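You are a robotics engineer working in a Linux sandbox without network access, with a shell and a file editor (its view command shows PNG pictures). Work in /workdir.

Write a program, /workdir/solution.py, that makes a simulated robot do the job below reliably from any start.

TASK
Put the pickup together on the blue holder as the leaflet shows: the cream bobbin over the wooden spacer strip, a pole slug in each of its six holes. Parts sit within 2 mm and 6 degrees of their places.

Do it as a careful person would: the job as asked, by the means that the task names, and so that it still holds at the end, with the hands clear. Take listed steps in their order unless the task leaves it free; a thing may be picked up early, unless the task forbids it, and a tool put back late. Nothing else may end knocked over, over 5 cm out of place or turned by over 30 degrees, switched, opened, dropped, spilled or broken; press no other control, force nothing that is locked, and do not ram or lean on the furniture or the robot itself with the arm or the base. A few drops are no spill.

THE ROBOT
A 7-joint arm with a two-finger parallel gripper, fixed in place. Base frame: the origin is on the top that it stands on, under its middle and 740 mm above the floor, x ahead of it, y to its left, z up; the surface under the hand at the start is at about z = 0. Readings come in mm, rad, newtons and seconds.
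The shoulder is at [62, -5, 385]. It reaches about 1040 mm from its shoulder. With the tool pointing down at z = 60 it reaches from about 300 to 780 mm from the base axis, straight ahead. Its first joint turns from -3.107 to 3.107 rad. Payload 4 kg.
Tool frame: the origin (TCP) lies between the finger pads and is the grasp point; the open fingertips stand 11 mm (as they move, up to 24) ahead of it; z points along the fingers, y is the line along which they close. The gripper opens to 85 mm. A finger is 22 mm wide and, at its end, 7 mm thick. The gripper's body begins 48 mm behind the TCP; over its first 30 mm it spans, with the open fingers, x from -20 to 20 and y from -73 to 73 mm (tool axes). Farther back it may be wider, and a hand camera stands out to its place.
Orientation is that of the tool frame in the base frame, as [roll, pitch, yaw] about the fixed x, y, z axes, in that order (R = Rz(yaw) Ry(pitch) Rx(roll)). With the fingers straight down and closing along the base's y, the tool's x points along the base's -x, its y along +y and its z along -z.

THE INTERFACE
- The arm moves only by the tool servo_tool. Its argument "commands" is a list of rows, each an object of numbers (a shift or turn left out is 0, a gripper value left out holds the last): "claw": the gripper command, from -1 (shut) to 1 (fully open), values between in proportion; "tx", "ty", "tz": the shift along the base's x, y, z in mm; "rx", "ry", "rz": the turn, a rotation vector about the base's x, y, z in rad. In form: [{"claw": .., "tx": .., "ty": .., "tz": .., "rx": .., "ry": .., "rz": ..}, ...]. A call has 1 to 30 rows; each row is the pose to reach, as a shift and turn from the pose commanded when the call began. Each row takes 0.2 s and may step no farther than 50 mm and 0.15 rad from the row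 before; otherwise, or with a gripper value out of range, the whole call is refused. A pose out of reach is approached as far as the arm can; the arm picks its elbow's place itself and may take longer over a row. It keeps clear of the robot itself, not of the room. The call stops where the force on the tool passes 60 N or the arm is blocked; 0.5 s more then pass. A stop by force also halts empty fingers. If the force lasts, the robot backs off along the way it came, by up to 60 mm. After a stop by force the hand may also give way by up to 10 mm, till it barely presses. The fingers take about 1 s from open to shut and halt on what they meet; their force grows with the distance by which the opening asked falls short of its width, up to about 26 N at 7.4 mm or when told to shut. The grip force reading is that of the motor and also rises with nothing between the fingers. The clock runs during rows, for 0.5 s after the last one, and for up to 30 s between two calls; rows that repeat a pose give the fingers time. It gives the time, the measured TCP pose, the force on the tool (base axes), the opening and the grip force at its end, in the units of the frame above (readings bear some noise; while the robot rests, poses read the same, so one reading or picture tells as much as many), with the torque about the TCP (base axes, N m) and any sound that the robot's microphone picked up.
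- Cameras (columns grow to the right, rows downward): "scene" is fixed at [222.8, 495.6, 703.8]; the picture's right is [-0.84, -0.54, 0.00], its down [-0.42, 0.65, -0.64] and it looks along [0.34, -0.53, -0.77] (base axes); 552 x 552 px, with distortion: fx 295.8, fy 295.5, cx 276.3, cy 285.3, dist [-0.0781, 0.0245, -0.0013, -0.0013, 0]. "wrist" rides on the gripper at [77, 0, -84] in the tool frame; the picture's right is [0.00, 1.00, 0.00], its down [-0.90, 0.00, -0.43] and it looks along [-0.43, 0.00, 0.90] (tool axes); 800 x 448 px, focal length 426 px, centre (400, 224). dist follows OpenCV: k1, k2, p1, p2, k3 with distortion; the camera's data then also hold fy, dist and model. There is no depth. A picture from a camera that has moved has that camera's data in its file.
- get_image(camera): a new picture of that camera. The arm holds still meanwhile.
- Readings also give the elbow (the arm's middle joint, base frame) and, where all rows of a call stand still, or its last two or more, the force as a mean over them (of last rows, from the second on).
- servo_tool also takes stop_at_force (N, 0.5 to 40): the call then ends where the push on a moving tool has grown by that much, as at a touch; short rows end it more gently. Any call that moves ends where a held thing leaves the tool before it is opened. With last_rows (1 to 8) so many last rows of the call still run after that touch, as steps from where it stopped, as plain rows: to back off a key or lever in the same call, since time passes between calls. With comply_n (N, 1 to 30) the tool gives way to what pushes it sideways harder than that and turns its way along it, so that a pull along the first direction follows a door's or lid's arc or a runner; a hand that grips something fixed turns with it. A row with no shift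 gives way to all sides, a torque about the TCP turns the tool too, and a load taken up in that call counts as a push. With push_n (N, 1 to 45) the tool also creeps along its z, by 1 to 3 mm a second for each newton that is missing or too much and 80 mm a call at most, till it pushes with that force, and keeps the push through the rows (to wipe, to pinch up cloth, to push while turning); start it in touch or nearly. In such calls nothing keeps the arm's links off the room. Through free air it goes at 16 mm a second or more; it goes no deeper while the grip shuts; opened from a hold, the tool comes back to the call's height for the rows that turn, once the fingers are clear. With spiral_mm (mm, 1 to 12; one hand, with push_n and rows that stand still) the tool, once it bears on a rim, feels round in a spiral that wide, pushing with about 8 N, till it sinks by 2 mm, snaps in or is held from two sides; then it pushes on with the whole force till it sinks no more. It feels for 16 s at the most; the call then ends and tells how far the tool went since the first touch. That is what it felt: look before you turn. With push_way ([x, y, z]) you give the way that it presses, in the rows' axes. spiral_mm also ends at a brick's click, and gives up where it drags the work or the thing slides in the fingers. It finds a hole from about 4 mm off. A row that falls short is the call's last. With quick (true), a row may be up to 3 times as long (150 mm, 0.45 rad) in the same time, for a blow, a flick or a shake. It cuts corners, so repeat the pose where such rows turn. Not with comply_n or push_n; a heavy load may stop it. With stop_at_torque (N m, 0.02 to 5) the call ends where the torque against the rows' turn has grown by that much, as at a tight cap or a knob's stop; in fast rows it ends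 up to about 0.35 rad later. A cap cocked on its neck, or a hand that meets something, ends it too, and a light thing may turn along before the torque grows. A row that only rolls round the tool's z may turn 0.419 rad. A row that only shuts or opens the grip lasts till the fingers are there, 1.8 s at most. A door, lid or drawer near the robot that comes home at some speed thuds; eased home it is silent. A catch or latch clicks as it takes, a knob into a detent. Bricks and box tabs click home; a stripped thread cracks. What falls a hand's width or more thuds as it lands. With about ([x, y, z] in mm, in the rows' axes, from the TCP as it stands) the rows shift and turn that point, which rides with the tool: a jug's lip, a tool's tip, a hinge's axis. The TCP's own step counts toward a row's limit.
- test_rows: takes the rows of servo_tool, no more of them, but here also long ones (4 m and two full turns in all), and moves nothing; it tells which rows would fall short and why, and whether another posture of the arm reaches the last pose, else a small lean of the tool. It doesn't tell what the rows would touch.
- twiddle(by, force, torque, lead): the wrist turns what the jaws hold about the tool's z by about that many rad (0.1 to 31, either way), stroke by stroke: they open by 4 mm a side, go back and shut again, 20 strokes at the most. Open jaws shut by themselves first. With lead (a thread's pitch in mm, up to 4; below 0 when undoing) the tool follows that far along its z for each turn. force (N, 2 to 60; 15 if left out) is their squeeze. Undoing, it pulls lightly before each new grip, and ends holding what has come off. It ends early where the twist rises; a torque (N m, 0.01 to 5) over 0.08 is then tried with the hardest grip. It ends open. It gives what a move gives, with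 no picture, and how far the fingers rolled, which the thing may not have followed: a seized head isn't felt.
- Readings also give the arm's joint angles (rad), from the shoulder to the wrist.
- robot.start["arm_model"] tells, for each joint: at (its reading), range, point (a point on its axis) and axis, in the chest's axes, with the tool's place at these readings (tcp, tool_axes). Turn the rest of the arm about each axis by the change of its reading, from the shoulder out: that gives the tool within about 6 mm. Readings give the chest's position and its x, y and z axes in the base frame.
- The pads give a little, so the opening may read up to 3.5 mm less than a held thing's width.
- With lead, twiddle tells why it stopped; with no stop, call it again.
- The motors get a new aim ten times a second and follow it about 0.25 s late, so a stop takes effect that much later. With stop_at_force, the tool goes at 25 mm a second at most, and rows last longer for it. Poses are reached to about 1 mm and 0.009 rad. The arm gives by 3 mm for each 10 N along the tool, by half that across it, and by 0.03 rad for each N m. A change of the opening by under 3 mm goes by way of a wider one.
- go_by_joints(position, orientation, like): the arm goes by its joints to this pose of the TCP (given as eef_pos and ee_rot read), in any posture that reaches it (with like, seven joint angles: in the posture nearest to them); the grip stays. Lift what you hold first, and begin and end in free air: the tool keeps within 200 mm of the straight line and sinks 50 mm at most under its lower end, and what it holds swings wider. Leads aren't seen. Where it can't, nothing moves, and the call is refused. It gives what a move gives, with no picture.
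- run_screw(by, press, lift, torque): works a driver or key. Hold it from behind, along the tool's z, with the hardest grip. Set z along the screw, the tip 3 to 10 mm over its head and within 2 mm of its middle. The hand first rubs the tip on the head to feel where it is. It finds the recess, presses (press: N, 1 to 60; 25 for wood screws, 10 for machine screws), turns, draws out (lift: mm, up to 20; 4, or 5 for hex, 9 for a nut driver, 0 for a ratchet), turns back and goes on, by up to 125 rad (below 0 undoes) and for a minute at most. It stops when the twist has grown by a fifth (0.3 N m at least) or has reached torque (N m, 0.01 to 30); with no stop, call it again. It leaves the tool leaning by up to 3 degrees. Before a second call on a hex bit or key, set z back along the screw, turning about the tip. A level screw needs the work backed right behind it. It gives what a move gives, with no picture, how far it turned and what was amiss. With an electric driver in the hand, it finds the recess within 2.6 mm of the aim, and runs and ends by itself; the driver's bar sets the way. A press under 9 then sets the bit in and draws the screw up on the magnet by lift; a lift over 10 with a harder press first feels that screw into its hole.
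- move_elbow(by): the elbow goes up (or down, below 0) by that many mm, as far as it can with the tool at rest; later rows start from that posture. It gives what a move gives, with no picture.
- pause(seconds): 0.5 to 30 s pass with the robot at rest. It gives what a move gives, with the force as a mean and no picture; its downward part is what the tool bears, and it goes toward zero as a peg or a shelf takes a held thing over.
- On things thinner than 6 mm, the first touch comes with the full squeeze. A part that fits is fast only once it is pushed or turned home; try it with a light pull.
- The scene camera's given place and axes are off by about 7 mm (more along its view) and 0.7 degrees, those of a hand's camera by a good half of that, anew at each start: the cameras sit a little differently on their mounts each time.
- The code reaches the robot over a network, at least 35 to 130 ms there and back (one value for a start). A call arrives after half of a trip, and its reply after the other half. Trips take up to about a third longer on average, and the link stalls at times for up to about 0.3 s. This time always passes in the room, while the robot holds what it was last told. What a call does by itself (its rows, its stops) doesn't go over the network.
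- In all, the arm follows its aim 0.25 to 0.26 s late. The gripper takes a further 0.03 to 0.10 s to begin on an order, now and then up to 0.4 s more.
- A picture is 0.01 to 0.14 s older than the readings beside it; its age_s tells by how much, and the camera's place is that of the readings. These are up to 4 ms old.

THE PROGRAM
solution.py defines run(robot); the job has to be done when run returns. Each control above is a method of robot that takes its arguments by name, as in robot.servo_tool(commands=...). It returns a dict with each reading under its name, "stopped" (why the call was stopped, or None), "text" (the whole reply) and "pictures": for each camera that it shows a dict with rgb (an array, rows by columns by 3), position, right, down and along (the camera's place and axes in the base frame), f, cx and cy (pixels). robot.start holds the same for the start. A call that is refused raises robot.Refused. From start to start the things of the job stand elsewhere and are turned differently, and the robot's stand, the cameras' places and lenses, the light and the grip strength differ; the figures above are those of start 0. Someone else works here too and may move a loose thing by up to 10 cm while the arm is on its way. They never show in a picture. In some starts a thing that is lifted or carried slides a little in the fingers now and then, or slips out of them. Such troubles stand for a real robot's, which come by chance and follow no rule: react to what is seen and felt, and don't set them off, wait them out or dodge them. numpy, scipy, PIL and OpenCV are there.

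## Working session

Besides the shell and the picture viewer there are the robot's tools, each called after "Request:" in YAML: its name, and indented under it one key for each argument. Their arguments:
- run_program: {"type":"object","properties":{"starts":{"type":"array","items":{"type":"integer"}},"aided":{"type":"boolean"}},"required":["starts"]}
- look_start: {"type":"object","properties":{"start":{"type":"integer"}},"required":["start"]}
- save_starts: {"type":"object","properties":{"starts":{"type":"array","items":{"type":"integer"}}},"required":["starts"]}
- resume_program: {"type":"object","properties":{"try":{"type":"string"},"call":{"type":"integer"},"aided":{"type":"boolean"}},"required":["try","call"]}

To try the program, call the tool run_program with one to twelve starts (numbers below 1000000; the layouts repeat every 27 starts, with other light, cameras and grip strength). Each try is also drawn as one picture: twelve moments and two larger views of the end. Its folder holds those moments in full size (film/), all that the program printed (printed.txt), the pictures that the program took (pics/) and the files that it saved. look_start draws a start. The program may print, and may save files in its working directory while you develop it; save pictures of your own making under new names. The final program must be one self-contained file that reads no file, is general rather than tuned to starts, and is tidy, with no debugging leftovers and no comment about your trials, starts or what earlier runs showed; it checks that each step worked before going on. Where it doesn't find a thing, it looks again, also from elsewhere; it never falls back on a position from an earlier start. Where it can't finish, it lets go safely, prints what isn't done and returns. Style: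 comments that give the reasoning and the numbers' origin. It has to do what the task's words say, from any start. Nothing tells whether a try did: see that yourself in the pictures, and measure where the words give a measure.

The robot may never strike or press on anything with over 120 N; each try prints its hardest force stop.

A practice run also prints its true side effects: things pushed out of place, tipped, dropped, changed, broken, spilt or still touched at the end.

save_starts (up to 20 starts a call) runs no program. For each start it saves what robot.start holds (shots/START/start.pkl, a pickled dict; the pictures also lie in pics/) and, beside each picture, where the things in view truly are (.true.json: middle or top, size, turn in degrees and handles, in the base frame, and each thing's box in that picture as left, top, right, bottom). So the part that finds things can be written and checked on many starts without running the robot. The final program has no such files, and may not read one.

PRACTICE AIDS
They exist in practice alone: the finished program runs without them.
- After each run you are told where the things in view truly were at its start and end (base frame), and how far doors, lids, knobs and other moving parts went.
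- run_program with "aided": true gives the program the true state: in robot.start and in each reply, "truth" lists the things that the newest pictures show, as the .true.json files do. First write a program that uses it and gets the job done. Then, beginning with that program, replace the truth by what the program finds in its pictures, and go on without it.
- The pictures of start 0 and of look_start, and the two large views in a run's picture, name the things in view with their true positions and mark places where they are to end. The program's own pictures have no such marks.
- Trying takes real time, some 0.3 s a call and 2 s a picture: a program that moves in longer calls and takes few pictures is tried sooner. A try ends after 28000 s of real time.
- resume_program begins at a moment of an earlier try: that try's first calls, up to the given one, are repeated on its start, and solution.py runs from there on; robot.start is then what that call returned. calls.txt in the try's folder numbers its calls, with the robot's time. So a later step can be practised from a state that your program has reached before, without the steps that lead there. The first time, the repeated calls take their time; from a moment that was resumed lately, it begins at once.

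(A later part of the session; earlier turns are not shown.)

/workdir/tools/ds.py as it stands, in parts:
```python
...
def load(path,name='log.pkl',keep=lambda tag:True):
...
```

Request:
run_program:
  starts: [1076,1077,1078,1079,1080,1081,1082,1083,1084,1085]

```text
start 1076: the program ran to its end; ended at 730 s after 649 calls; force stops 0; side effects: none; picture: runs/055_start1076/film.png
truly, at the start (base frame, mm): pickup baseplate middle [765.0, -87.0, 16.0], turned -175.0 degrees; bar magnet middle [590.0, -209.0, 2.0], turned -33.0 degrees; spacer strip middle [665.0, -197.0, 19.0], turned 135.0 degrees; black bobbin middle [446.0, 21.0, 15.0], turned 78.0 degrees; cream bobbin middle [382.0, 138.0, 6.0], turned -84.0 degrees; pole slug middle [702.0, 35.0, 7.0], turned -155.0 degrees; pole slug middle [681.0, 23.0, 7.0], turned -22.0 degrees; pole slug middle [632.0, 74.0, 2.0], turned -77.0 degrees; pole slug middle [654.0, 43.0, 7.0], turned -14.0 degrees; pole slug middle [704.0, -34.0, 16.0], turned 130.0 degrees; green mailer left front ear middle [334.0, 27.0, 2.0], turned to -0.0 degrees (shut 90.0, open 0.0); green mailer front wall middle [252.0, 111.0, 2.0], turned to 0.0 degrees (shut 90.0, open 0.0)
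truly, at the end (base frame, mm): pickup baseplate middle [612.0, -53.0, 36.0], turned 137.0 degrees; black bobbin middle [619.0, -46.0, 45.0], turned -43.0 degrees; cream bobbin middle [605.0, -60.0, 45.0], turned -42.0 degrees; pole slug middle [595.0, -50.0, 45.0], turned 144.0 degrees; pole slug middle [624.0, -77.0, 45.0], turned 48.0 degrees; pole slug middle [587.0, -43.0, 45.0], turned 67.0 degrees; pole slug middle [601.0, -56.0, 45.0], turned -86.0 degrees; pole slug middle [609.0, -64.0, 45.0], turned 85.0 degrees; pole slug middle [616.0, -70.0, 45.0], turned 92.0 degrees; pickup holder middle [612.0, -53.0, 20.0], turned 136.0 degrees; pickup parts board middle [612.0, -53.0, 9.0], turned 135.0 degrees; knob box middle [463.0, -109.0, 11.0], turned 131.0 degrees; string box middle [408.0, -165.0, 9.0], turned 138.0 degrees; tailpiece middle [502.0, -233.0, 7.0], turned 132.0 degrees; saddle bridge middle [547.0, -278.0, 7.0], turned 138.0 degrees; green mailer left inner wall middle [333.0, -85.0, 2.0], turned to -0.0 degrees (shut 90.0, open 0.0)
truly, parts that move: green mailer left front ear turns from 90 (shut) to 0 (open) degrees: -0 at the start, -0 to -0 on the way, -0 at the end; green mailer front wall turns from 90 (shut) to 0 (open) degrees: 0 at the start, 0 to 0 on the way, 0 at the end; green mailer left inner wall turns from 90 (shut) to 0 (open) degrees: -0 at the start, -0 to -0 on the way, -0 at the end; green mailer left wall top turns from 90 (shut) to 0 (open) degrees: -0 at the start, -0 to -0 on the way, -0 at the end; green mailer left outer wall turns from 90 (shut) to 0 (open) degrees: -0 at the start, -0 to -0 on the way, -0 at the end; green mailer left back ear turns from 90 (shut) to 0 (open) degrees: 0 at the start, 0 to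 0 on the way, 0 at the end; green mailer back wall turns from 90 (shut) to 0 (open) degrees: -0 at the start, -0 to -0 on the way, -0 at the end; green mailer right front ear turns from 90 (shut) to 0 (open) degrees: -0 at the start, -0 to -0 on the way, -0 at the end
baseplate: it slipped out of the fingers
black bobbin: stopped in row 15: the held thing left the tool; the commanded pose is now the measured one
cream bobbin: it isn't under the fingers
The pickup is put together.

start 1077: the program ran to its end; ended at 619 s after 545 calls; force stops 0; side effects: none; picture: runs/055_start1077/film.png
truly, at the start (base frame, mm): pickup baseplate middle [570.0, 235.0, 16.0], turned 140.0 degrees; bar magnet middle [621.0, 398.0, 11.0], turned -84.0 degrees; spacer strip middle [660.0, 331.0, 19.0], turned -180.0 degrees; black bobbin middle [546.0, 472.0, 15.0], turned 156.0 degrees; cream bobbin middle [350.0, 267.0, 6.0], turned 31.0 degrees; switch tip middle [560.0, -20.0, 23.0], turned -180.0 degrees; thumbwheel middle [560.0, 20.0, 25.0], turned 180.0 degrees; thumbwheel block middle [560.0, 20.0, 15.0], turned -180.0 degrees; dome knob middle [633.0, -26.0, 9.0], turned -180.0 degrees; thumbwheel middle [560.0, 60.0, 25.0], turned 180.0 degrees; dome knob middle [633.0, 32.0, 9.0], turned -180.0 degrees; dome knob middle [633.0, 90.0, 9.0], turned -180.0 degrees; pick tin middle [455.0, 96.0, 9.0], turned 178.0 degrees; string box middle [455.0, 172.0, 9.0], turned -177.0 degrees; tailpiece middle [570.0, 190.0, 7.0], turned 177.0 degrees; saddle bridge middle [633.0, 190.0, 7.0], turned -177.0 degrees
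truly, at the end (base frame, mm): pickup baseplate middle [520.0, 395.0, 36.0], turned 180.0 degrees; black bobbin middle [520.0, 405.0, 45.0], turned -180.0 degrees; cream bobbin middle [520.0, 386.0, 44.0], turned 0.0 degrees; pole slug middle [515.0, 386.0, 45.0], turned 15.0 degrees; pole slug middle [505.0, 386.0, 45.0], turned 15.0 degrees; pole slug middle [525.0, 386.0, 45.0], turned 135.0 degrees; pole slug middle [545.0, 386.0, 45.0], turned 66.0 degrees; pole slug middle [535.0, 386.0, 45.0], turned 164.0 degrees; pole slug middle [495.0, 386.0, 45.0], turned 165.0 degrees; knob box middle [455.0, 250.0, 11.0], turned 176.0 degrees; pickup holder middle [520.0, 395.0, 20.0], turned 180.0 degrees; pickup parts board middle [520.0, 395.0, 9.0], turned 180.0 degrees; string box middle [455.0, 172.0, 9.0], turned -177.0 degrees; tailpiece middle [570.0, 190.0, 7.0], turned 177.0 degrees; green mailer left inner wall middle [346.0, 175.0, 2.0], turned to -0.0 degrees (shut 90.0, open 0.0); saddle bridge middle [633.0, 190.0, 7.0], turned -177.0 degrees
truly, parts that move: green mailer left inner wall turns from 90 (shut) to 0 (open) degrees: -0 at the start, -0 to -0 on the way, -0 at the end; green mailer left front ear turns from 90 (shut) to 0 (open) degrees: -0 at the start, -0 to -0 on the way, -0 at the end; green mailer left wall top turns from 90 (shut) to 0 (open) degrees: -0 at the start, -0 to -0 on the way, -0 at the end; green mailer left outer wall turns from 90 (shut) to 0 (open) degrees: -0 at the start, -0 to -0 on the way, -0 at the end; green mailer left back ear turns from 90 (shut) to 0 (open) degrees: 0 at the start, 0 to 0 on the way, 0 at the end; green mailer front wall turns from 90 (shut) to 0 (open) degrees: 0 at the start, 0 to 0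 on the way, 0 at the end; green mailer back wall turns from 90 (shut) to 0 (open) degrees: -0 at the start, -0 to -0 on the way, -0 at the end; green mailer right front ear turns from 90 (shut) to 0 (open) degrees: -0 at the start, -0 to -0 on the way, -0 at the end
baseplate: stopped in row 7: the held thing left the tool; the commanded pose is now the measured one
The pickup is put together.

start 1078: the program ran to its end; ended at 557 s after 503 calls; force stops 0; side effects: none; picture: runs/055_start1078/film.png
truly, at the start (base frame, mm): pickup baseplate middle [628.0, 459.0, 20.0], turned -29.0 degrees; bar magnet middle [491.0, 469.0, 11.0], turned 82.0 degrees; spacer strip middle [610.0, 331.0, 19.0], turned -180.0 degrees; black bobbin middle [490.0, 316.0, 15.0], turned -93.0 degrees; cream bobbin middle [589.0, 256.0, 12.0], turned -118.0 degrees; pole slug middle [589.0, 394.0, 16.0], turned 118.0 degrees; pole slug middle [387.0, 499.0, 7.0], turned 173.0 degrees; pole slug middle [547.0, 267.0, 7.0], turned 84.0 degrees; pole slug middle [454.0, 462.0, 16.0], turned -110.0 degrees; pole slug middle [370.0, 350.0, 16.0], turned -2.0 degrees; knob box middle [405.0, 250.0, 11.0], turned 176.0 degrees; string box middle [405.0, 172.0, 9.0], turned -177.0 degrees; green mailer left inner wall middle [296.0, 175.0, 2.0], turned to -0.0 degrees (shut 90.0, open 0.0); green mailer left wall top middle [263.0, 175.0, 2.0], turned to -0.0 degrees (shut 90.0, open 0.0); green mailer left front ear middle [217.0, 256.0, 2.0], turned to -0.0 degrees (shut 90.0, open 0.0); pickup holder middle [470.0, 395.0, 20.0], turned -180.0 degrees
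truly, at the end (base frame, mm): pickup baseplate middle [471.0, 396.0, 36.0], turned 180.0 degrees; black bobbin middle [470.0, 405.0, 45.0], turned 180.0 degrees; cream bobbin middle [471.0, 386.0, 44.0], turned -180.0 degrees; pole slug middle [446.0, 386.0, 45.0], turned -170.0 degrees; pole slug middle [496.0, 386.0, 45.0], turned -170.0 degrees; pole slug middle [456.0, 386.0, 45.0], turned -95.0 degrees; pole slug middle [486.0, 386.0, 45.0], turned 40.0 degrees; pole slug middle [476.0, 386.0, 45.0], turned -168.0 degrees; pole slug middle [466.0, 386.0, 45.0], turned -46.0 degrees; pickup holder middle [470.0, 395.0, 20.0], turned 180.0 degrees; pickup parts board middle [470.0, 395.0, 9.0], turned 180.0 degrees; knob box middle [405.0, 250.0, 11.0], turned 176.0 degrees; string box middle [405.0, 172.0, 9.0], turned -177.0 degrees; tailpiece middle [520.0, 190.0, 7.0], turned 177.0 degrees; green mailer left inner wall middle [296.0, 175.0, 2.0], turned to -0.0 degrees (shut 90.0, open 0.0); green mailer left front ear middle [217.0, 256.0, 2.0], turned to -0.0 degrees (shut 90.0, open 0.0)
truly, parts that move: green mailer left inner wall turns from 90 (shut) to 0 (open) degrees: -0 at the start, -0 to -0 on the way, -0 at the end; green mailer left wall top turns from 90 (shut) to 0 (open) degrees: -0 at the start, -0 to -0 on the way, -0 at the end; green mailer left front ear turns from 90 (shut) to 0 (open) degrees: -0 at the start, -0 to -0 on the way, -0 at the end; green mailer left outer wall turns from 90 (shut) to 0 (open) degrees: -0 at the start, -0 to -0 on the way, -0 at the end; green mailer left back ear turns from 90 (shut) to 0 (open) degrees: 0 at the start, 0 to 0 on the way, 0 at the end; green mailer front wall turns from 90 (shut)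 to 0 (open) degrees: 0 at the start, 0 to 0 on the way, 0 at the end; green mailer back wall turns from 90 (shut) to 0 (open) degrees: -0 at the start, -0 to -0 on the way, -0 at the end; green mailer right front ear turns from 90 (shut) to 0 (open) degrees: -0 at the start, -0 to -0 on the way, -0 at the end
The pickup is put together.

start 1079: the program ran to its end; ended at 1279 s after 930 calls; force stops 0; side effects: none; picture: runs/055_start1079/film.png
truly, at the start (base frame, mm): pickup baseplate middle [743.0, -120.0, 20.0], turned 135.0 degrees; bar magnet middle [589.0, 94.0, 11.0], turned -62.0 degrees; spacer strip middle [665.0, -197.0, 19.0], turned 135.0 degrees; black bobbin middle [576.0, -224.0, 6.0], turned -151.0 degrees; cream bobbin middle [465.0, 153.0, 6.0], turned 65.0 degrees; pole slug middle [552.0, 169.0, 7.0], turned -49.0 degrees; pole slug middle [603.0, -162.0, 16.0], turned -30.0 degrees; pole slug middle [813.0, -89.0, 7.0], turned 136.0 degrees; pole slug middle [445.0, -30.0, 2.0], turned 148.0 degrees; pole slug middle [770.0, -73.0, 2.0], turned -45.0 degrees; pickup holder middle [612.0, -53.0, 20.0], turned 135.0 degrees; pickup parts board middle [612.0, -53.0, 9.0], turned 135.0 degrees; knob box middle [463.0, -109.0, 11.0], turned 131.0 degrees; green mailer left front ear middle [334.0, 27.0, 2.0], turned to -0.0 degrees (shut 90.0, open 0.0); string box middle [408.0, -165.0, 9.0], turned 138.0 degrees; green mailer left inner wall middle [333.0, -85.0, 2.0], turned to -0.0 degrees (shut 90.0, open 0.0)
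truly, at the end (base frame, mm): pickup baseplate middle [612.0, -54.0, 36.0], turned 135.0 degrees; black bobbin middle [619.0, -47.0, 45.0], turned 135.0 degrees; cream bobbin middle [605.0, -60.0, 45.0], turned 135.0 degrees; pole slug middle [602.0, -57.0, 45.0], turned 94.0 degrees; pole slug middle [616.0, -71.0, 45.0], turned -136.0 degrees; pole slug middle [623.0, -78.0, 45.0], turned -60.0 degrees; pole slug middle [609.0, -64.0, 45.0], turned 179.0 degrees; pole slug middle [595.0, -50.0, 45.0], turned -120.0 degrees; pole slug middle [587.0, -43.0, 45.0], turned -180.0 degrees; knob box middle [463.0, -109.0, 11.0], turned 131.0 degrees; pickup holder middle [612.0, -53.0, 20.0], turned 135.0 degrees; pickup parts board middle [612.0, -53.0, 9.0], turned 135.0 degrees; string box middle [408.0, -165.0, 9.0], turned 138.0 degrees; tailpiece middle [502.0, -233.0, 7.0], turned 132.0 degrees; green mailer left inner wall middle [333.0, -85.0, 2.0], turned to -0.0 degrees (shut 90.0, open 0.0); saddle bridge middle [547.0, -278.0, 7.0], turned 138.0 degrees
truly, parts that move: green mailer left front ear turns from 90 (shut) to 0 (open) degrees: -0 at the start, -0 to -0 on the way, -0 at the end; green mailer left inner wall turns from 90 (shut) to 0 (open) degrees: -0 at the start, -0 to -0 on the way, -0 at the end; green mailer left wall top turns from 90 (shut) to 0 (open) degrees: -0 at the start, -0 to -0 on the way, -0 at the end; green mailer left outer wall turns from 90 (shut) to 0 (open) degrees: -0 at the start, -0 to -0 on the way, -0 at the end; green mailer left back ear turns from 90 (shut) to 0 (open) degrees: 0 at the start, 0 to 0 on the way, 0 at the end; green mailer front wall turns from 90 (shut) to 0 (open) degrees: 0 at the start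, 0 to 0 on the way, 0 at the end; green mailer back wall turns from 90 (shut) to 0 (open) degrees: -0 at the start, -0 to -0 on the way, -0 at the end; green mailer right front ear turns from 90 (shut) to 0 (open) degrees: -0 at the start, -0 to -0 on the way, -0 at the end
black bobbin: it slipped out of the fingers
black bobbin: it wasn't found
black bobbin: it isn't under the fingers
The pickup is put together.

start 1080: the program ran to its end; ended at 564 s after 505 calls; force stops 0; side effects: none; picture: runs/055_start1080/film.png
truly, at the start (base frame, mm): pickup baseplate middle [710.0, -7.0, 16.0], turned 159.0 degrees; bar magnet middle [580.0, 135.0, 2.0], turned 120.0 degrees; spacer strip middle [665.0, -197.0, 19.0], turned 135.0 degrees; black bobbin middle [480.0, -43.0, 15.0], turned -39.0 degrees; cream bobbin middle [449.0, 193.0, 6.0], turned -160.0 degrees; pole slug middle [513.0, -144.0, 7.0], turned 8.0 degrees; pole slug middle [483.0, 106.0, 16.0], turned 43.0 degrees; pole slug middle [560.0, 106.0, 16.0], turned 96.0 degrees; green mailer front wall middle [252.0, 111.0, 2.0], turned to 0.0 degrees (shut 90.0, open 0.0); green mailer right front ear middle [168.0, 193.0, 2.0], turned to -0.0 degrees (shut 90.0, open 0.0); green mailer left front ear middle [334.0, 27.0, 2.0], turned to -0.0 degrees (shut 90.0, open 0.0); green mailer middle [194.0, 53.0, 2.0], turned 135.0 degrees; green mailer right outer wall middle [103.0, 144.0, 2.0], turned to -0.0 degrees (shut 90.0, open 0.0); green mailer right wall top middle [79.0, 168.0, 2.0], turned to -0.0 degrees (shut 90.0, open 0.0); green mailer left outer wall middle [286.0, -38.0, 2.0], turned to -0.0 degrees (shut 90.0, open 0.0); green mailer right inner wall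 middle [56.0, 192.0, 2.0], turned to -0.0 degrees (shut 90.0, open 0.0)
truly, at the end (base frame, mm): pickup baseplate middle [612.0, -53.0, 36.0], turned 135.0 degrees; black bobbin middle [619.0, -45.0, 45.0], turned -45.0 degrees; cream bobbin middle [605.0, -60.0, 44.0], turned 136.0 degrees; pole slug middle [587.0, -42.0, 45.0], turned 2.0 degrees; pole slug middle [601.0, -56.0, 45.0], turned -1.0 degrees; pole slug middle [623.0, -77.0, 45.0], turned -25.0 degrees; pole slug middle [609.0, -63.0, 45.0], turned 23.0 degrees; pole slug middle [594.0, -49.0, 45.0], turned -5.0 degrees; pole slug middle [616.0, -70.0, 45.0], turned -81.0 degrees; knob box middle [463.0, -109.0, 11.0], turned 131.0 degrees; pickup holder middle [612.0, -53.0, 20.0], turned 135.0 degrees; pickup parts board middle [612.0, -53.0, 9.0], turned 135.0 degrees; string box middle [408.0, -165.0, 9.0], turned 138.0 degrees; tailpiece middle [502.0, -233.0, 7.0], turned 132.0 degrees; green mailer left inner wall middle [333.0, -85.0, 2.0], turned to -0.0 degrees (shut 90.0, open 0.0); pick tin middle [354.0, -218.0, 9.0], turned 133.0 degrees
truly, parts that move: green mailer front wall turns from 90 (shut) to 0 (open) degrees: 0 at the start, 0 to 0 on the way, 0 at the end; green mailer right front ear turns from 90 (shut) to 0 (open) degrees: -0 at the start, -0 to -0 on the way, -0 at the end; green mailer left front ear turns from 90 (shut) to 0 (open) degrees: -0 at the start, -0 to -0 on the way, -0 at the end; green mailer right outer wall turns from 90 (shut) to 0 (open) degrees: -0 at the start, -0 to -0 on the way, -0 at the end; green mailer right wall top turns from 90 (shut) to 0 (open) degrees: -0 at the start, -0 to -0 on the way, -0 at the end; green mailer left outer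 wall turns from 90 (shut) to 0 (open) degrees: -0 at the start, -0 to -0 on the way, -0 at the end; green mailer right inner wall turns from 90 (shut) to 0 (open) degrees: -0 at the start, -0 to -0 on the way, -0 at the end; green mailer left inner wall turns from 90 (shut) to 0 (open) degrees: -0 at the start, -0 to -0 on the way, -0 at the end
The pickup is put together.

start 1081: the program ran to its end; ended at 620 s after 566 calls; force stops 0; side effects: none; picture: runs/055_start1081/film.png
truly, at the start (base frame, mm): pickup baseplate middle [636.0, 495.0, 11.0], turned -3.0 degrees; bar magnet middle [484.0, 480.0, 11.0], turned -60.0 degrees; spacer strip middle [610.0, 331.0, 19.0], turned 180.0 degrees; black bobbin middle [513.0, 327.0, 15.0], turned -160.0 degrees; cream bobbin middle [492.0, 248.0, 13.0], turned 172.0 degrees; pole slug middle [459.0, 347.0, 16.0], turned -124.0 degrees; pole slug middle [361.0, 490.0, 7.0], turned -88.0 degrees; pole slug middle [668.0, 322.0, 16.0], turned -110.0 degrees; pole slug middle [497.0, 288.0, 7.0], turned 68.0 degrees; pole slug middle [590.0, 299.0, 7.0], turned -129.0 degrees; green mailer left front ear middle [217.0, 256.0, 2.0], turned to -0.0 degrees (shut 90.0, open 0.0); knob box middle [405.0, 250.0, 11.0], turned 176.0 degrees; pickup holder middle [470.0, 395.0, 20.0], turned 180.0 degrees; pickup parts board middle [470.0, 395.0, 9.0], turned 180.0 degrees; green mailer left inner wall middle [296.0, 175.0, 2.0], turned to -0.0 degrees (shut 90.0, open 0.0); green mailer left wall top middle [263.0, 175.0, 2.0], turned to -0.0 degrees (shut 90.0, open 0.0)
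truly, at the end (base frame, mm): pickup baseplate middle [470.0, 395.0, 36.0], turned -179.0 degrees; black bobbin middle [469.0, 405.0, 45.0], turned -180.0 degrees; cream bobbin middle [471.0, 385.0, 44.0], turned -179.0 degrees; pole slug middle [466.0, 385.0, 45.0], turned 153.0 degrees; pole slug middle [456.0, 385.0, 45.0], turned -73.0 degrees; pole slug middle [486.0, 386.0, 45.0], turned -71.0 degrees; pole slug middle [495.0, 386.0, 45.0], turned -17.0 degrees; pole slug middle [446.0, 385.0, 45.0], turned 19.0 degrees; pole slug middle [476.0, 385.0, 45.0], turned 135.0 degrees; pickup holder middle [470.0, 395.0, 20.0], turned -180.0 degrees; pickup parts board middle [470.0, 395.0, 9.0], turned -180.0 degrees; knob box middle [405.0, 250.0, 11.0], turned 176.0 degrees; string box middle [405.0, 172.0, 9.0], turned -177.0 degrees; tailpiece middle [524.0, 188.0, 7.0], turned 173.0 degrees; saddle bridge middle [583.0, 190.0, 7.0], turned -177.0 degrees; green mailer left inner wall middle [296.0, 175.0, 2.0], turned to -0.0 degrees (shut 90.0, open 0.0)
truly, parts that move: green mailer left front ear turns from 90 (shut) to 0 (open) degrees: -0 at the start, -0 to -0 on the way, -0 at the end; green mailer left inner wall turns from 90 (shut) to 0 (open) degrees: -0 at the start, -0 to -0 on the way, -0 at the end; green mailer left wall top turns from 90 (shut) to 0 (open) degrees: -0 at the start, -0 to -0 on the way, -0 at the end; green mailer left outer wall turns from 90 (shut) to 0 (open) degrees: -0 at the start, -0 to -0 on the way, -0 at the end; green mailer left back ear turns from 90 (shut) to 0 (open) degrees: 0 at the start, 0 to 0 on the way, 0 at the end; green mailer front wall turns from 90 (shut) to 0 (open) degrees: 0 at the start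, 0 to 0 on the way, 0 at the end; green mailer back wall turns from 90 (shut) to 0 (open) degrees: -0 at the start, -0 to -0 on the way, -0 at the end; green mailer right front ear turns from 90 (shut) to 0 (open) degrees: -0 at the start, -0 to -0 on the way, -0 at the end
pole slug: the fingers didn't get it
The pickup is put together.

start 1082: the program ran to its end; ended at 651 s after 567 calls; force stops 0; side effects: none; picture: runs/055_start1082/film.png
truly, at the start (base frame, mm): pickup baseplate middle [610.0, 440.0, 20.0], turned -180.0 degrees; bar magnet middle [491.0, 480.0, 11.0], turned -35.0 degrees; spacer strip middle [610.0, 331.0, 19.0], turned -180.0 degrees; black bobbin middle [186.0, 389.0, 6.0], turned 147.0 degrees; cream bobbin middle [412.0, 478.0, 15.0], turned -28.0 degrees; pole slug middle [201.0, 313.0, 7.0], turned -98.0 degrees; pole slug middle [256.0, 498.0, 7.0], turned 133.0 degrees; pole slug middle [329.0, 474.0, 16.0], turned 49.0 degrees; pole slug middle [252.0, 310.0, 7.0], turned -32.0 degrees; pole slug middle [409.0, 523.0, 7.0], turned 21.0 degrees; green mailer right front ear middle [-17.0, 256.0, 2.0], turned to -0.0 degrees (shut 90.0, open 0.0); green mailer front wall middle [100.0, 257.0, 2.0], turned to 0.0 degrees (shut 90.0, open 0.0); green mailer left front ear middle [217.0, 256.0, 2.0], turned to -0.0 degrees (shut 90.0, open 0.0); green mailer right outer wall middle [-29.0, 175.0, 2.0], turned to -0.0 degrees (shut 90.0, open 0.0); green mailer middle [100.0, 175.0, 2.0], turned 180.0 degrees; green mailer right wall top middle [-63.0, 175.0, 2.0], turned to -0.0 degrees (shut 90.0, open 0.0)
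truly, at the end (base frame, mm): pickup baseplate middle [470.0, 396.0, 36.0], turned -180.0 degrees; black bobbin middle [470.0, 406.0, 45.0], turned 180.0 degrees; cream bobbin middle [470.0, 386.0, 45.0], turned 0.0 degrees; pole slug middle [445.0, 386.0, 45.0], turned -172.0 degrees; pole slug middle [455.0, 386.0, 45.0], turned 170.0 degrees; pole slug middle [495.0, 386.0, 45.0], turned -15.0 degrees; pole slug middle [475.0, 386.0, 45.0], turned -39.0 degrees; pole slug middle [465.0, 386.0, 45.0], turned -56.0 degrees; pole slug middle [485.0, 386.0, 45.0], turned -29.0 degrees; knob box middle [405.0, 250.0, 11.0], turned 176.0 degrees; pickup holder middle [470.0, 395.0, 20.0], turned -180.0 degrees; pickup parts board middle [470.0, 395.0, 9.0], turned 180.0 degrees; string box middle [405.0, 172.0, 9.0], turned -177.0 degrees; tailpiece middle [520.0, 190.0, 7.0], turned 177.0 degrees; green mailer left inner wall middle [296.0, 175.0, 2.0], turned to -0.0 degrees (shut 90.0, open 0.0); saddle bridge middle [583.0, 190.0, 7.0], turned -177.0 degrees
truly, parts that move: green mailer right front ear turns from 90 (shut) to 0 (open) degrees: -0 at the start, -0 to -0 on the way, -0 at the end; green mailer front wall turns from 90 (shut) to 0 (open) degrees: 0 at the start, 0 to 0 on the way, 0 at the end; green mailer left front ear turns from 90 (shut) to 0 (open) degrees: -0 at the start, -0 to -0 on the way, -0 at the end; green mailer right outer wall turns from 90 (shut) to 0 (open) degrees: -0 at the start, -0 to -0 on the way, -0 at the end; green mailer right wall top turns from 90 (shut) to 0 (open) degrees: -0 at the start, -0 to -0 on the way, -0 at the end; green mailer left inner wall turns from 90 (shut) to 0 (open) degrees: -0 at the start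, -0 to -0 on the way, -0 at the end; green mailer left wall top turns from 90 (shut) to 0 (open) degrees: -0 at the start, -0 to -0 on the way, -0 at the end; green mailer left outer wall turns from 90 (shut) to 0 (open) degrees: -0 at the start, -0 to -0 on the way, -0 at the end
black bobbin: it isn't under the fingers
pole slug: the fingers met something beside it
The pickup is put together.

start 1083: the program ran to its end; ended at 539 s after 499 calls; force stops 0; side effects: none; picture: runs/055_start1083/film.png
truly, at the start (base frame, mm): pickup baseplate middle [636.0, 444.0, 20.0], turned -76.0 degrees; bar magnet middle [618.0, 240.0, 2.0], turned 9.0 degrees; spacer strip middle [660.0, 331.0, 19.0], turned -180.0 degrees; black bobbin middle [342.0, 318.0, 15.0], turned 35.0 degrees; cream bobbin middle [601.0, 283.0, 6.0], turned -175.0 degrees; pole slug middle [523.0, 521.0, 7.0], turned 180.0 degrees; pole slug middle [455.0, 508.0, 7.0], turned 6.0 degrees; pole slug middle [378.0, 387.0, 16.0], turned 140.0 degrees; pole slug middle [281.0, 434.0, 7.0], turned -78.0 degrees; pole slug middle [581.0, 339.0, 16.0], turned 31.0 degrees; green mailer left front ear middle [267.0, 256.0, 2.0], turned to -0.0 degrees (shut 90.0, open 0.0); green mailer front wall middle [150.0, 257.0, 2.0], turned to 0.0 degrees (shut 90.0, open 0.0); pickup holder middle [520.0, 395.0, 20.0], turned -180.0 degrees; pickup parts board middle [520.0, 395.0, 9.0], turned -180.0 degrees; knob box middle [455.0, 250.0, 11.0], turned 176.0 degrees; green mailer left outer wall middle [279.0, 175.0, 2.0], turned to -0.0 degrees (shut 90.0, open 0.0)
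truly, at the end (base frame, mm): pickup baseplate middle [520.0, 395.0, 36.0], turned -179.0 degrees; black bobbin middle [520.0, 405.0, 45.0], turned 0.0 degrees; cream bobbin middle [520.0, 385.0, 44.0], turned -179.0 degrees; pole slug middle [495.0, 384.0, 45.0], turned 133.0 degrees; pole slug middle [525.0, 385.0, 45.0], turned -21.0 degrees; pole slug middle [505.0, 385.0, 45.0], turned 48.0 degrees; pole slug middle [535.0, 385.0, 45.0], turned 106.0 degrees; pole slug middle [515.0, 385.0, 45.0], turned -135.0 degrees; pole slug middle [545.0, 385.0, 45.0], turned 7.0 degrees; knob box middle [455.0, 250.0, 11.0], turned 176.0 degrees; pickup holder middle [520.0, 395.0, 20.0], turned -180.0 degrees; pickup parts board middle [520.0, 395.0, 9.0], turned -180.0 degrees; string box middle [455.0, 172.0, 9.0], turned -177.0 degrees; tailpiece middle [570.0, 190.0, 7.0], turned 177.0 degrees; green mailer left inner wall middle [346.0, 175.0, 2.0], turned to -0.0 degrees (shut 90.0, open 0.0); pick tin middle [455.0, 96.0, 9.0], turned 178.0 degrees
truly, parts that move: green mailer left front ear turns from 90 (shut) to 0 (open) degrees: -0 at the start, -0 to -0 on the way, -0 at the end; green mailer front wall turns from 90 (shut) to 0 (open) degrees: 0 at the start, 0 to 0 on the way, 0 at the end; green mailer left outer wall turns from 90 (shut) to 0 (open) degrees: -0 at the start, -0 to -0 on the way, -0 at the end; green mailer left inner wall turns from 90 (shut) to 0 (open) degrees: -0 at the start, -0 to -0 on the way, -0 at the end; green mailer left wall top turns from 90 (shut) to 0 (open) degrees: -0 at the start, -0 to -0 on the way, -0 at the end; green mailer left back ear turns from 90 (shut) to 0 (open) degrees: 0 at the start, 0 to 0 on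 the way, 0 at the end; green mailer back wall turns from 90 (shut) to 0 (open) degrees: -0 at the start, -0 to -0 on the way, -0 at the end; green mailer right front ear turns from 90 (shut) to 0 (open) degrees: -0 at the start, -0 to -0 on the way, -0 at the end
magnet: the fingers didn't get it
The pickup is put together.

start 1084: the program ran to its end; ended at 801 s after 674 calls; force stops 0; side effects: none; picture: runs/055_start1084/film.png
truly, at the start (base frame, mm): pickup baseplate middle [484.0, -71.0, 11.0], turned 140.0 degrees; bar magnet middle [579.0, -61.0, 16.0], turned -34.0 degrees; spacer strip middle [524.0, -56.0, 19.0], turned 135.0 degrees; black bobbin middle [203.0, 111.0, 8.0], turned -132.0 degrees; cream bobbin middle [619.0, -11.0, 15.0], turned -152.0 degrees; pole slug middle [619.0, 97.0, 7.0], turned 42.0 degrees; pole slug middle [577.0, 26.0, 16.0], turned -167.0 degrees; pole slug middle [506.0, 162.0, 16.0], turned 80.0 degrees; pole slug middle [475.0, 247.0, 7.0], turned -134.0 degrees; pickup holder middle [470.0, 89.0, 20.0], turned 135.0 degrees; pickup parts board middle [470.0, 89.0, 9.0], turned 135.0 degrees; knob box middle [322.0, 32.0, 11.0], turned 131.0 degrees; tailpiece middle [361.0, -92.0, 7.0], turned 132.0 degrees; string box middle [267.0, -23.0, 9.0], turned 138.0 degrees; saddle bridge middle [405.0, -136.0, 7.0], turned 138.0 degrees
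truly, at the end (base frame, mm): pickup baseplate middle [470.0, 89.0, 36.0], turned 135.0 degrees; black bobbin middle [477.0, 95.0, 45.0], turned 135.0 degrees; cream bobbin middle [464.0, 81.0, 44.0], turned 135.0 degrees; pole slug middle [460.0, 85.0, 45.0], turned -121.0 degrees; pole slug middle [467.0, 78.0, 45.0], turned 33.0 degrees; pole slug middle [446.0, 99.0, 45.0], turned 61.0 degrees; pole slug middle [474.0, 71.0, 45.0], turned 149.0 degrees; pole slug middle [453.0, 92.0, 45.0], turned 42.0 degrees; pole slug middle [481.0, 64.0, 45.0], turned -119.0 degrees; pickup holder middle [470.0, 89.0, 20.0], turned 135.0 degrees; pickup parts board middle [470.0, 89.0, 9.0], turned 135.0 degrees; knob box middle [322.0, 32.0, 11.0], turned 131.0 degrees; string box middle [267.0, -23.0, 9.0], turned 138.0 degrees; tailpiece middle [361.0, -92.0, 7.0], turned 132.0 degrees; saddle bridge middle [405.0, -136.0, 7.0], turned 138.0 degrees; pick tin middle [213.0, -77.0, 9.0], turned 133.0 degrees
truly, parts that move: green mailer left inner wall turns from 90 (shut) to 0 (open) degrees: 0 at the start, 0 to 0 on the way, 0 at the end; green mailer left front ear turns from 90 (shut) to 0 (open) degrees: -0 at the start, -0 to -0 on the way, -0 at the end; green mailer left wall top turns from 90 (shut) to 0 (open) degrees: -0 at the start, -0 to -0 on the way, -0 at the end; green mailer left outer wall turns from 90 (shut) to 0 (open) degrees: -0 at the start, -0 to -0 on the way, -0 at the end; green mailer front wall turns from 90 (shut) to 0 (open) degrees: 0 at the start, 0 to 0 on the way, 0 at the end; green mailer back wall turns from 90 (shut) to 0 (open) degrees: -0 at the start, -0 to -0 on the way, -0 at the end; green mailer right front ear turns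 from 90 (shut) to 0 (open) degrees: -0 at the start, -0 to -0 on the way, 0 at the end; green mailer left back ear turns from 90 (shut) to 0 (open) degrees: 0 at the start, 0 to 0 on the way, 0 at the end
The pickup is put together.

start 1085: the program ran to its end; ended at 583 s after 500 calls; force stops 0; side effects: none; picture: runs/055_start1085/film.png
truly, at the start (base frame, mm): pickup baseplate middle [503.0, 480.0, 20.0], turned 16.0 degrees; bar magnet middle [666.0, 386.0, 11.0], turned -174.0 degrees; spacer strip middle [610.0, 331.0, 19.0], turned -180.0 degrees; black bobbin middle [262.0, 308.0, 15.0], turned 5.0 degrees; cream bobbin middle [554.0, 260.0, 6.0], turned 155.0 degrees; pole slug middle [433.0, 477.0, 16.0], turned 175.0 degrees; pole slug middle [692.0, 305.0, 7.0], turned -105.0 degrees; pole slug middle [646.0, 496.0, 7.0], turned 128.0 degrees; string box middle [405.0, 172.0, 9.0], turned -177.0 degrees; knob box middle [405.0, 250.0, 11.0], turned 176.0 degrees; pick tin middle [405.0, 96.0, 9.0], turned 178.0 degrees; green mailer left inner wall middle [296.0, 175.0, 2.0], turned to -0.0 degrees (shut 90.0, open 0.0); thumbwheel middle [510.0, 60.0, 25.0], turned 180.0 degrees; green mailer left wall top middle [263.0, 175.0, 2.0], turned to -0.0 degrees (shut 90.0, open 0.0); tailpiece middle [526.0, 204.0, 7.0], turned 174.0 degrees; green mailer left outer wall middle [229.0, 175.0, 2.0], turned to -0.0 degrees (shut 90.0, open 0.0)
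truly, at the end (base frame, mm): pickup baseplate middle [470.0, 395.0, 36.0], turned -180.0 degrees; black bobbin middle [470.0, 405.0, 45.0], turned 0.0 degrees; cream bobbin middle [470.0, 386.0, 45.0], turned 0.0 degrees; pole slug middle [455.0, 386.0, 45.0], turned 140.0 degrees; pole slug middle [495.0, 386.0, 45.0], turned 142.0 degrees; pole slug middle [446.0, 386.0, 45.0], turned -146.0 degrees; pole slug middle [465.0, 386.0, 45.0], turned 105.0 degrees; pole slug middle [485.0, 386.0, 45.0], turned -133.0 degrees; pole slug middle [475.0, 386.0, 45.0], turned 176.0 degrees; knob box middle [405.0, 250.0, 11.0], turned 176.0 degrees; pickup holder middle [470.0, 395.0, 20.0], turned -180.0 degrees; pickup parts board middle [470.0, 395.0, 9.0], turned 180.0 degrees; string box middle [405.0, 172.0, 9.0], turned -177.0 degrees; tailpiece middle [526.0, 204.0, 7.0], turned 174.0 degrees; green mailer left inner wall middle [296.0, 175.0, 2.0], turned to -0.0 degrees (shut 90.0, open 0.0); saddle bridge middle [583.0, 190.0, 7.0], turned -177.0 degrees
truly, parts that move: green mailer left inner wall turns from 90 (shut) to 0 (open) degrees: -0 at the start, -0 to -0 on the way, -0 at the end; green mailer left wall top turns from 90 (shut) to 0 (open) degrees: -0 at the start, -0 to -0 on the way, -0 at the end; green mailer left outer wall turns from 90 (shut) to 0 (open) degrees: -0 at the start, -0 to -0 on the way, -0 at the end; green mailer left front ear turns from 90 (shut) to 0 (open) degrees: -0 at the start, -0 to -0 on the way, -0 at the end; green mailer left back ear turns from 90 (shut) to 0 (open) degrees: 0 at the start, 0 to 0 on the way, 0 at the end; green mailer front wall turns from 90 (shut) to 0 (open) degrees: 0 at the start, 0 to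 0 on the way, 0 at the end; green mailer back wall turns from 90 (shut) to 0 (open) degrees: -0 at the start, -0 to -0 on the way, -0 at the end; green mailer right front ear turns from 90 (shut) to 0 (open) degrees: -0 at the start, -0 to -0 on the way, -0 at the end
The pickup is put together.
```

```bash
cd /workdir; md5sum solution.py; timeout 120 python3 tools/hidden.py 054 055; ls -la pics/hid.png; for s in 1076 1077 1079; do echo == $s; cat runs/055_start$s/printed.txt; grep -il "thud" runs/055_start$s/*.txt; done; grep -l -i "thud" runs/05[45]_*/calls.txt
```

```text
d6735e40234347fd868387786053c1ab  solution.py
-rw-r--r-- 1 agent agent 1200405 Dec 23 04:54 pics/hid.png
== 1076
baseplate: it slipped out of the fingers
black bobbin: stopped in row 15: the held thing left the tool; the commanded pose is now the measured one
cream bobbin: it isn't under the fingers
The pickup is put together.
== 1077
baseplate: stopped in row 7: the held thing left the tool; the commanded pose is now the measured one
The pickup is put together.
== 1079
black bobbin: it slipped out of the fingers
black bobbin: it wasn't found
black bobbin: it isn't under the fingers
The pickup is put together.
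```

View /workdir/pics/hid.png

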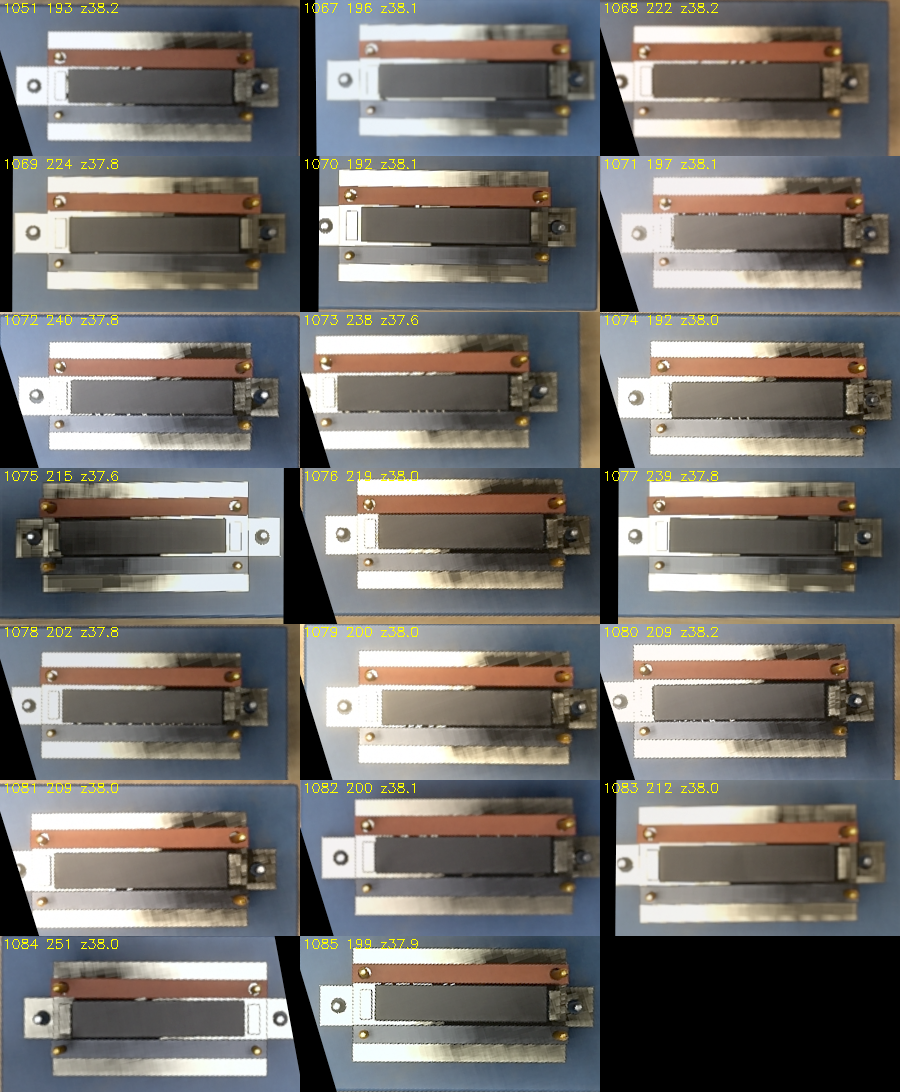

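View /workdir/runs/055_start1076/film.png

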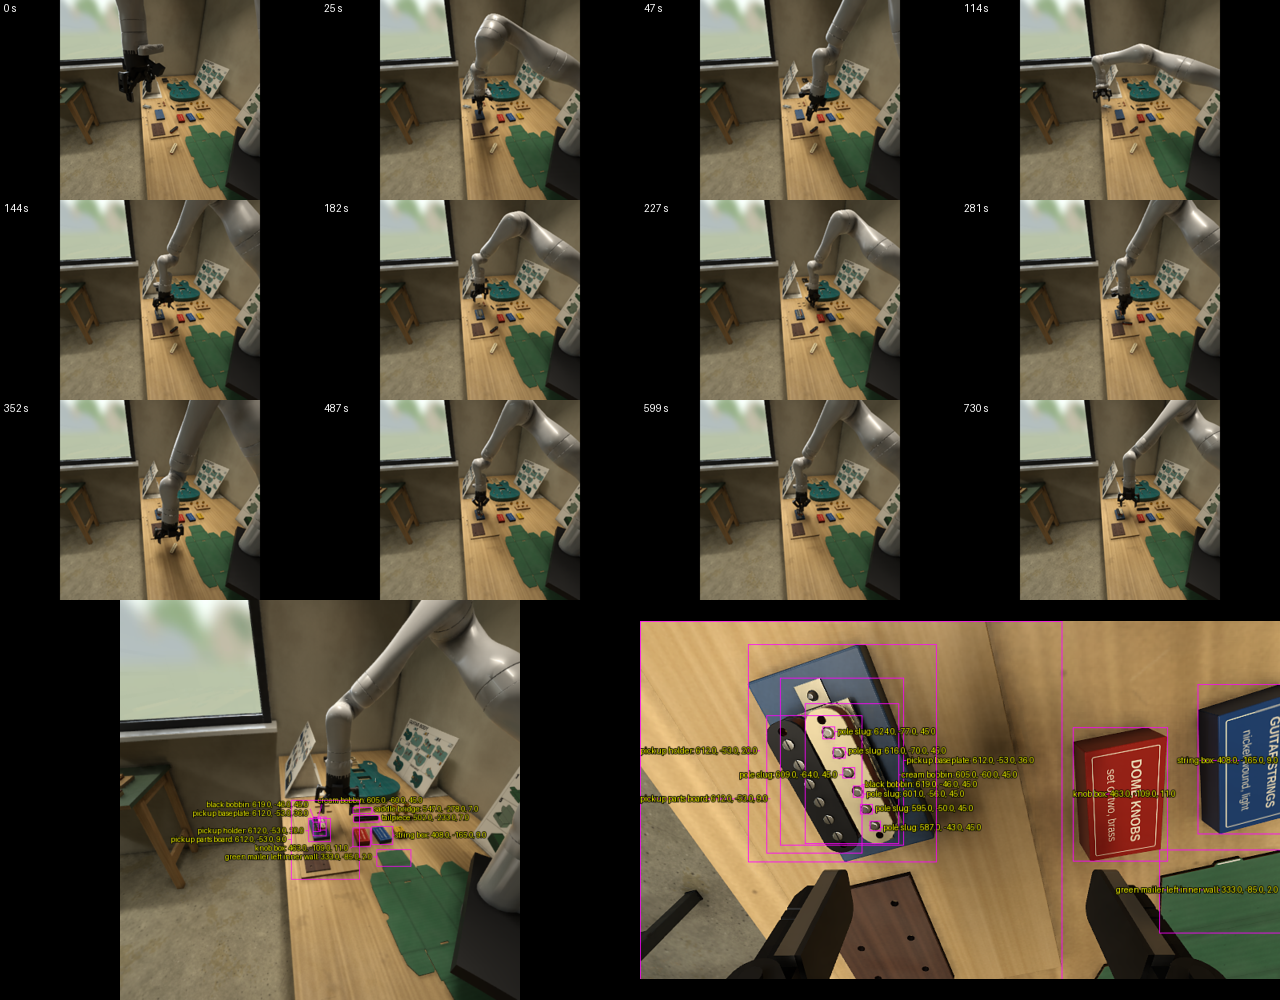

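```bash
cd /workdir; ls runs/055_start1081 | head; python3 - <<'E'
import glob,json,re
for d in sorted(glob.glob('/workdir/shots/*')):
    try: s=int(d.split('/')[-1])
    except: continue
    if s%27!=1081%27: continue
    for f in glob.glob(d+'/**/*.true.json',recursive=True):
        j=json.load(open(f))
        L=j if isinstance(j,list) else j.get('things',j)
        t=json.dumps(L)
        for m in re.finditer('tailpiece',t):
            print(s,f.split('/')[-1],t[m.start():m.start()+130]); break
E
grep -i -c "thud" runs/055_start1076/calls.txt runs/055_start1077/calls.txt runs/055_start1079/calls.txt; head -3 runs/055_start1079/calls.txt | cut -c1-300
```

```text
calls.txt
film
film.png
pics
printed.txt
solution.py
217 000_wrist.true.json tailpiece", "centre": [524.0, 188.0, 7.0], "size": [22.0, 106.0, 13.0], "yaw": 173.0, "tilt": 0, "foot_top_z": [0.0, 13.0], "box":
217 000_scene.true.json tailpiece", "centre": [524.0, 188.0, 7.0], "size": [22.0, 106.0, 13.0], "yaw": 173.0, "tilt": 0, "foot_top_z": [0.0, 13.0], "box":
298 000_wrist.true.json tailpiece", "centre": [524.0, 188.0, 7.0], "size": [22.0, 106.0, 13.0], "yaw": 173.0, "tilt": 0, "foot_top_z": [0.0, 13.0], "box":
298 000_scene.true.json tailpiece", "centre": [524.0, 188.0, 7.0], "size": [22.0, 106.0, 13.0], "yaw": 173.0, "tilt": 0, "foot_top_z": [0.0, 13.0], "box":
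runs/055_start1076/calls.txt:0
runs/055_start1077/calls.txt:0
runs/055_start1079/calls.txt:0
1 3.6 s servo_tool
2 3.7 s get_image
3 6.0 s servo_tool
```

View /workdir/runs/055_start1079/film.png

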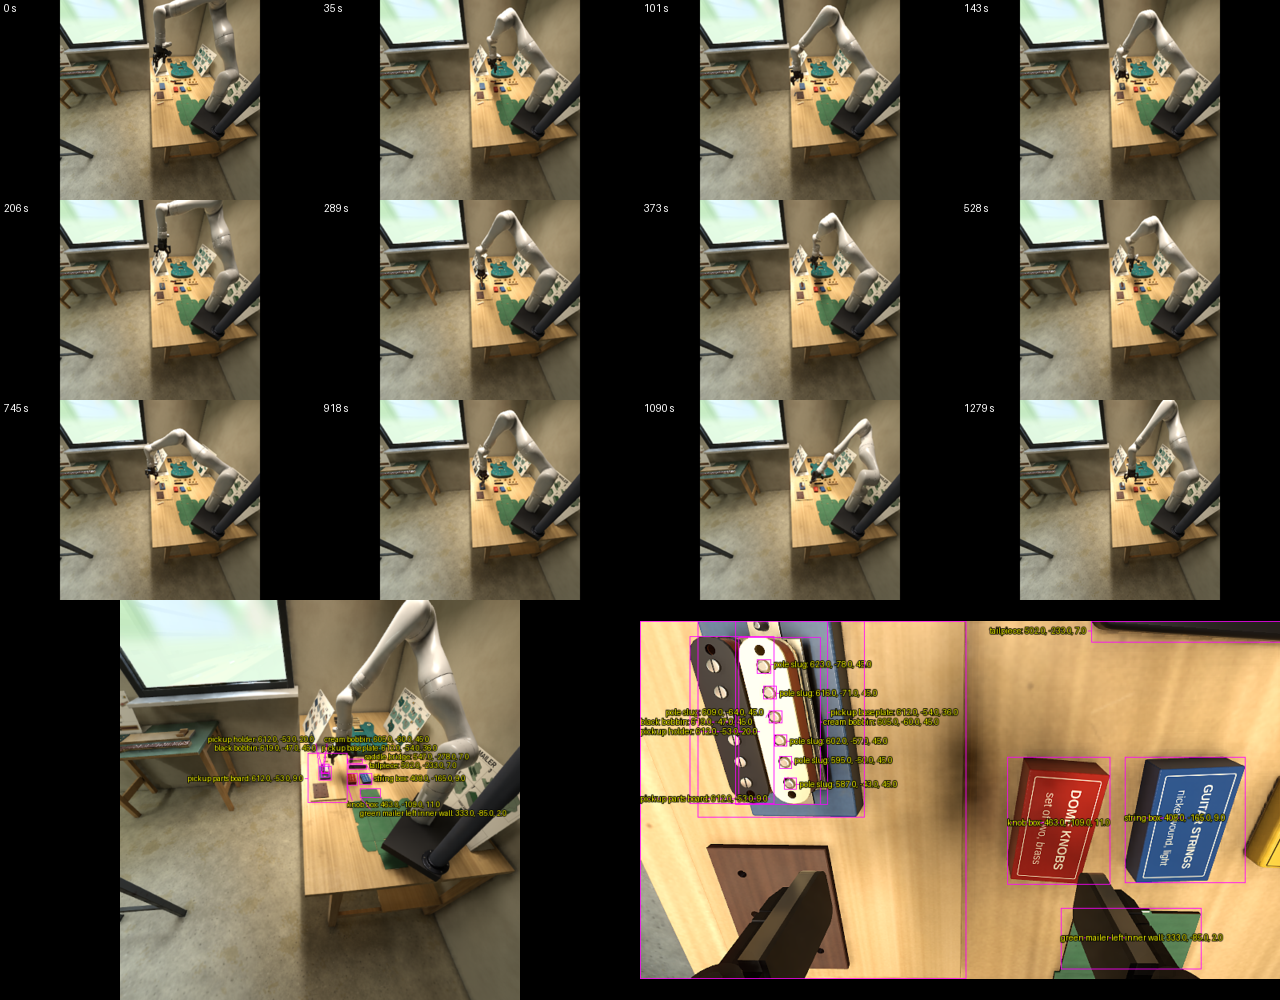

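Request:
save_starts:
  starts: [1081]

```text
shots/1081: start.pkl, pics/000_scene.true.json, pics/000_wrist.true.json
```

```bash
cd /workdir; md5sum solution.py runs/055_start1085/solution.py runs/054_start1051/solution.py; grep -nE "open\(|truth|DEV|imwrite|np\.load|pickle" solution.py; python3 -m py_compile solution.py && echo ok
```

```text
d6735e40234347fd868387786053c1ab  solution.py
d6735e40234347fd868387786053c1ab  runs/055_start1085/solution.py
d6735e40234347fd868387786053c1ab  runs/054_start1051/solution.py
ok
```

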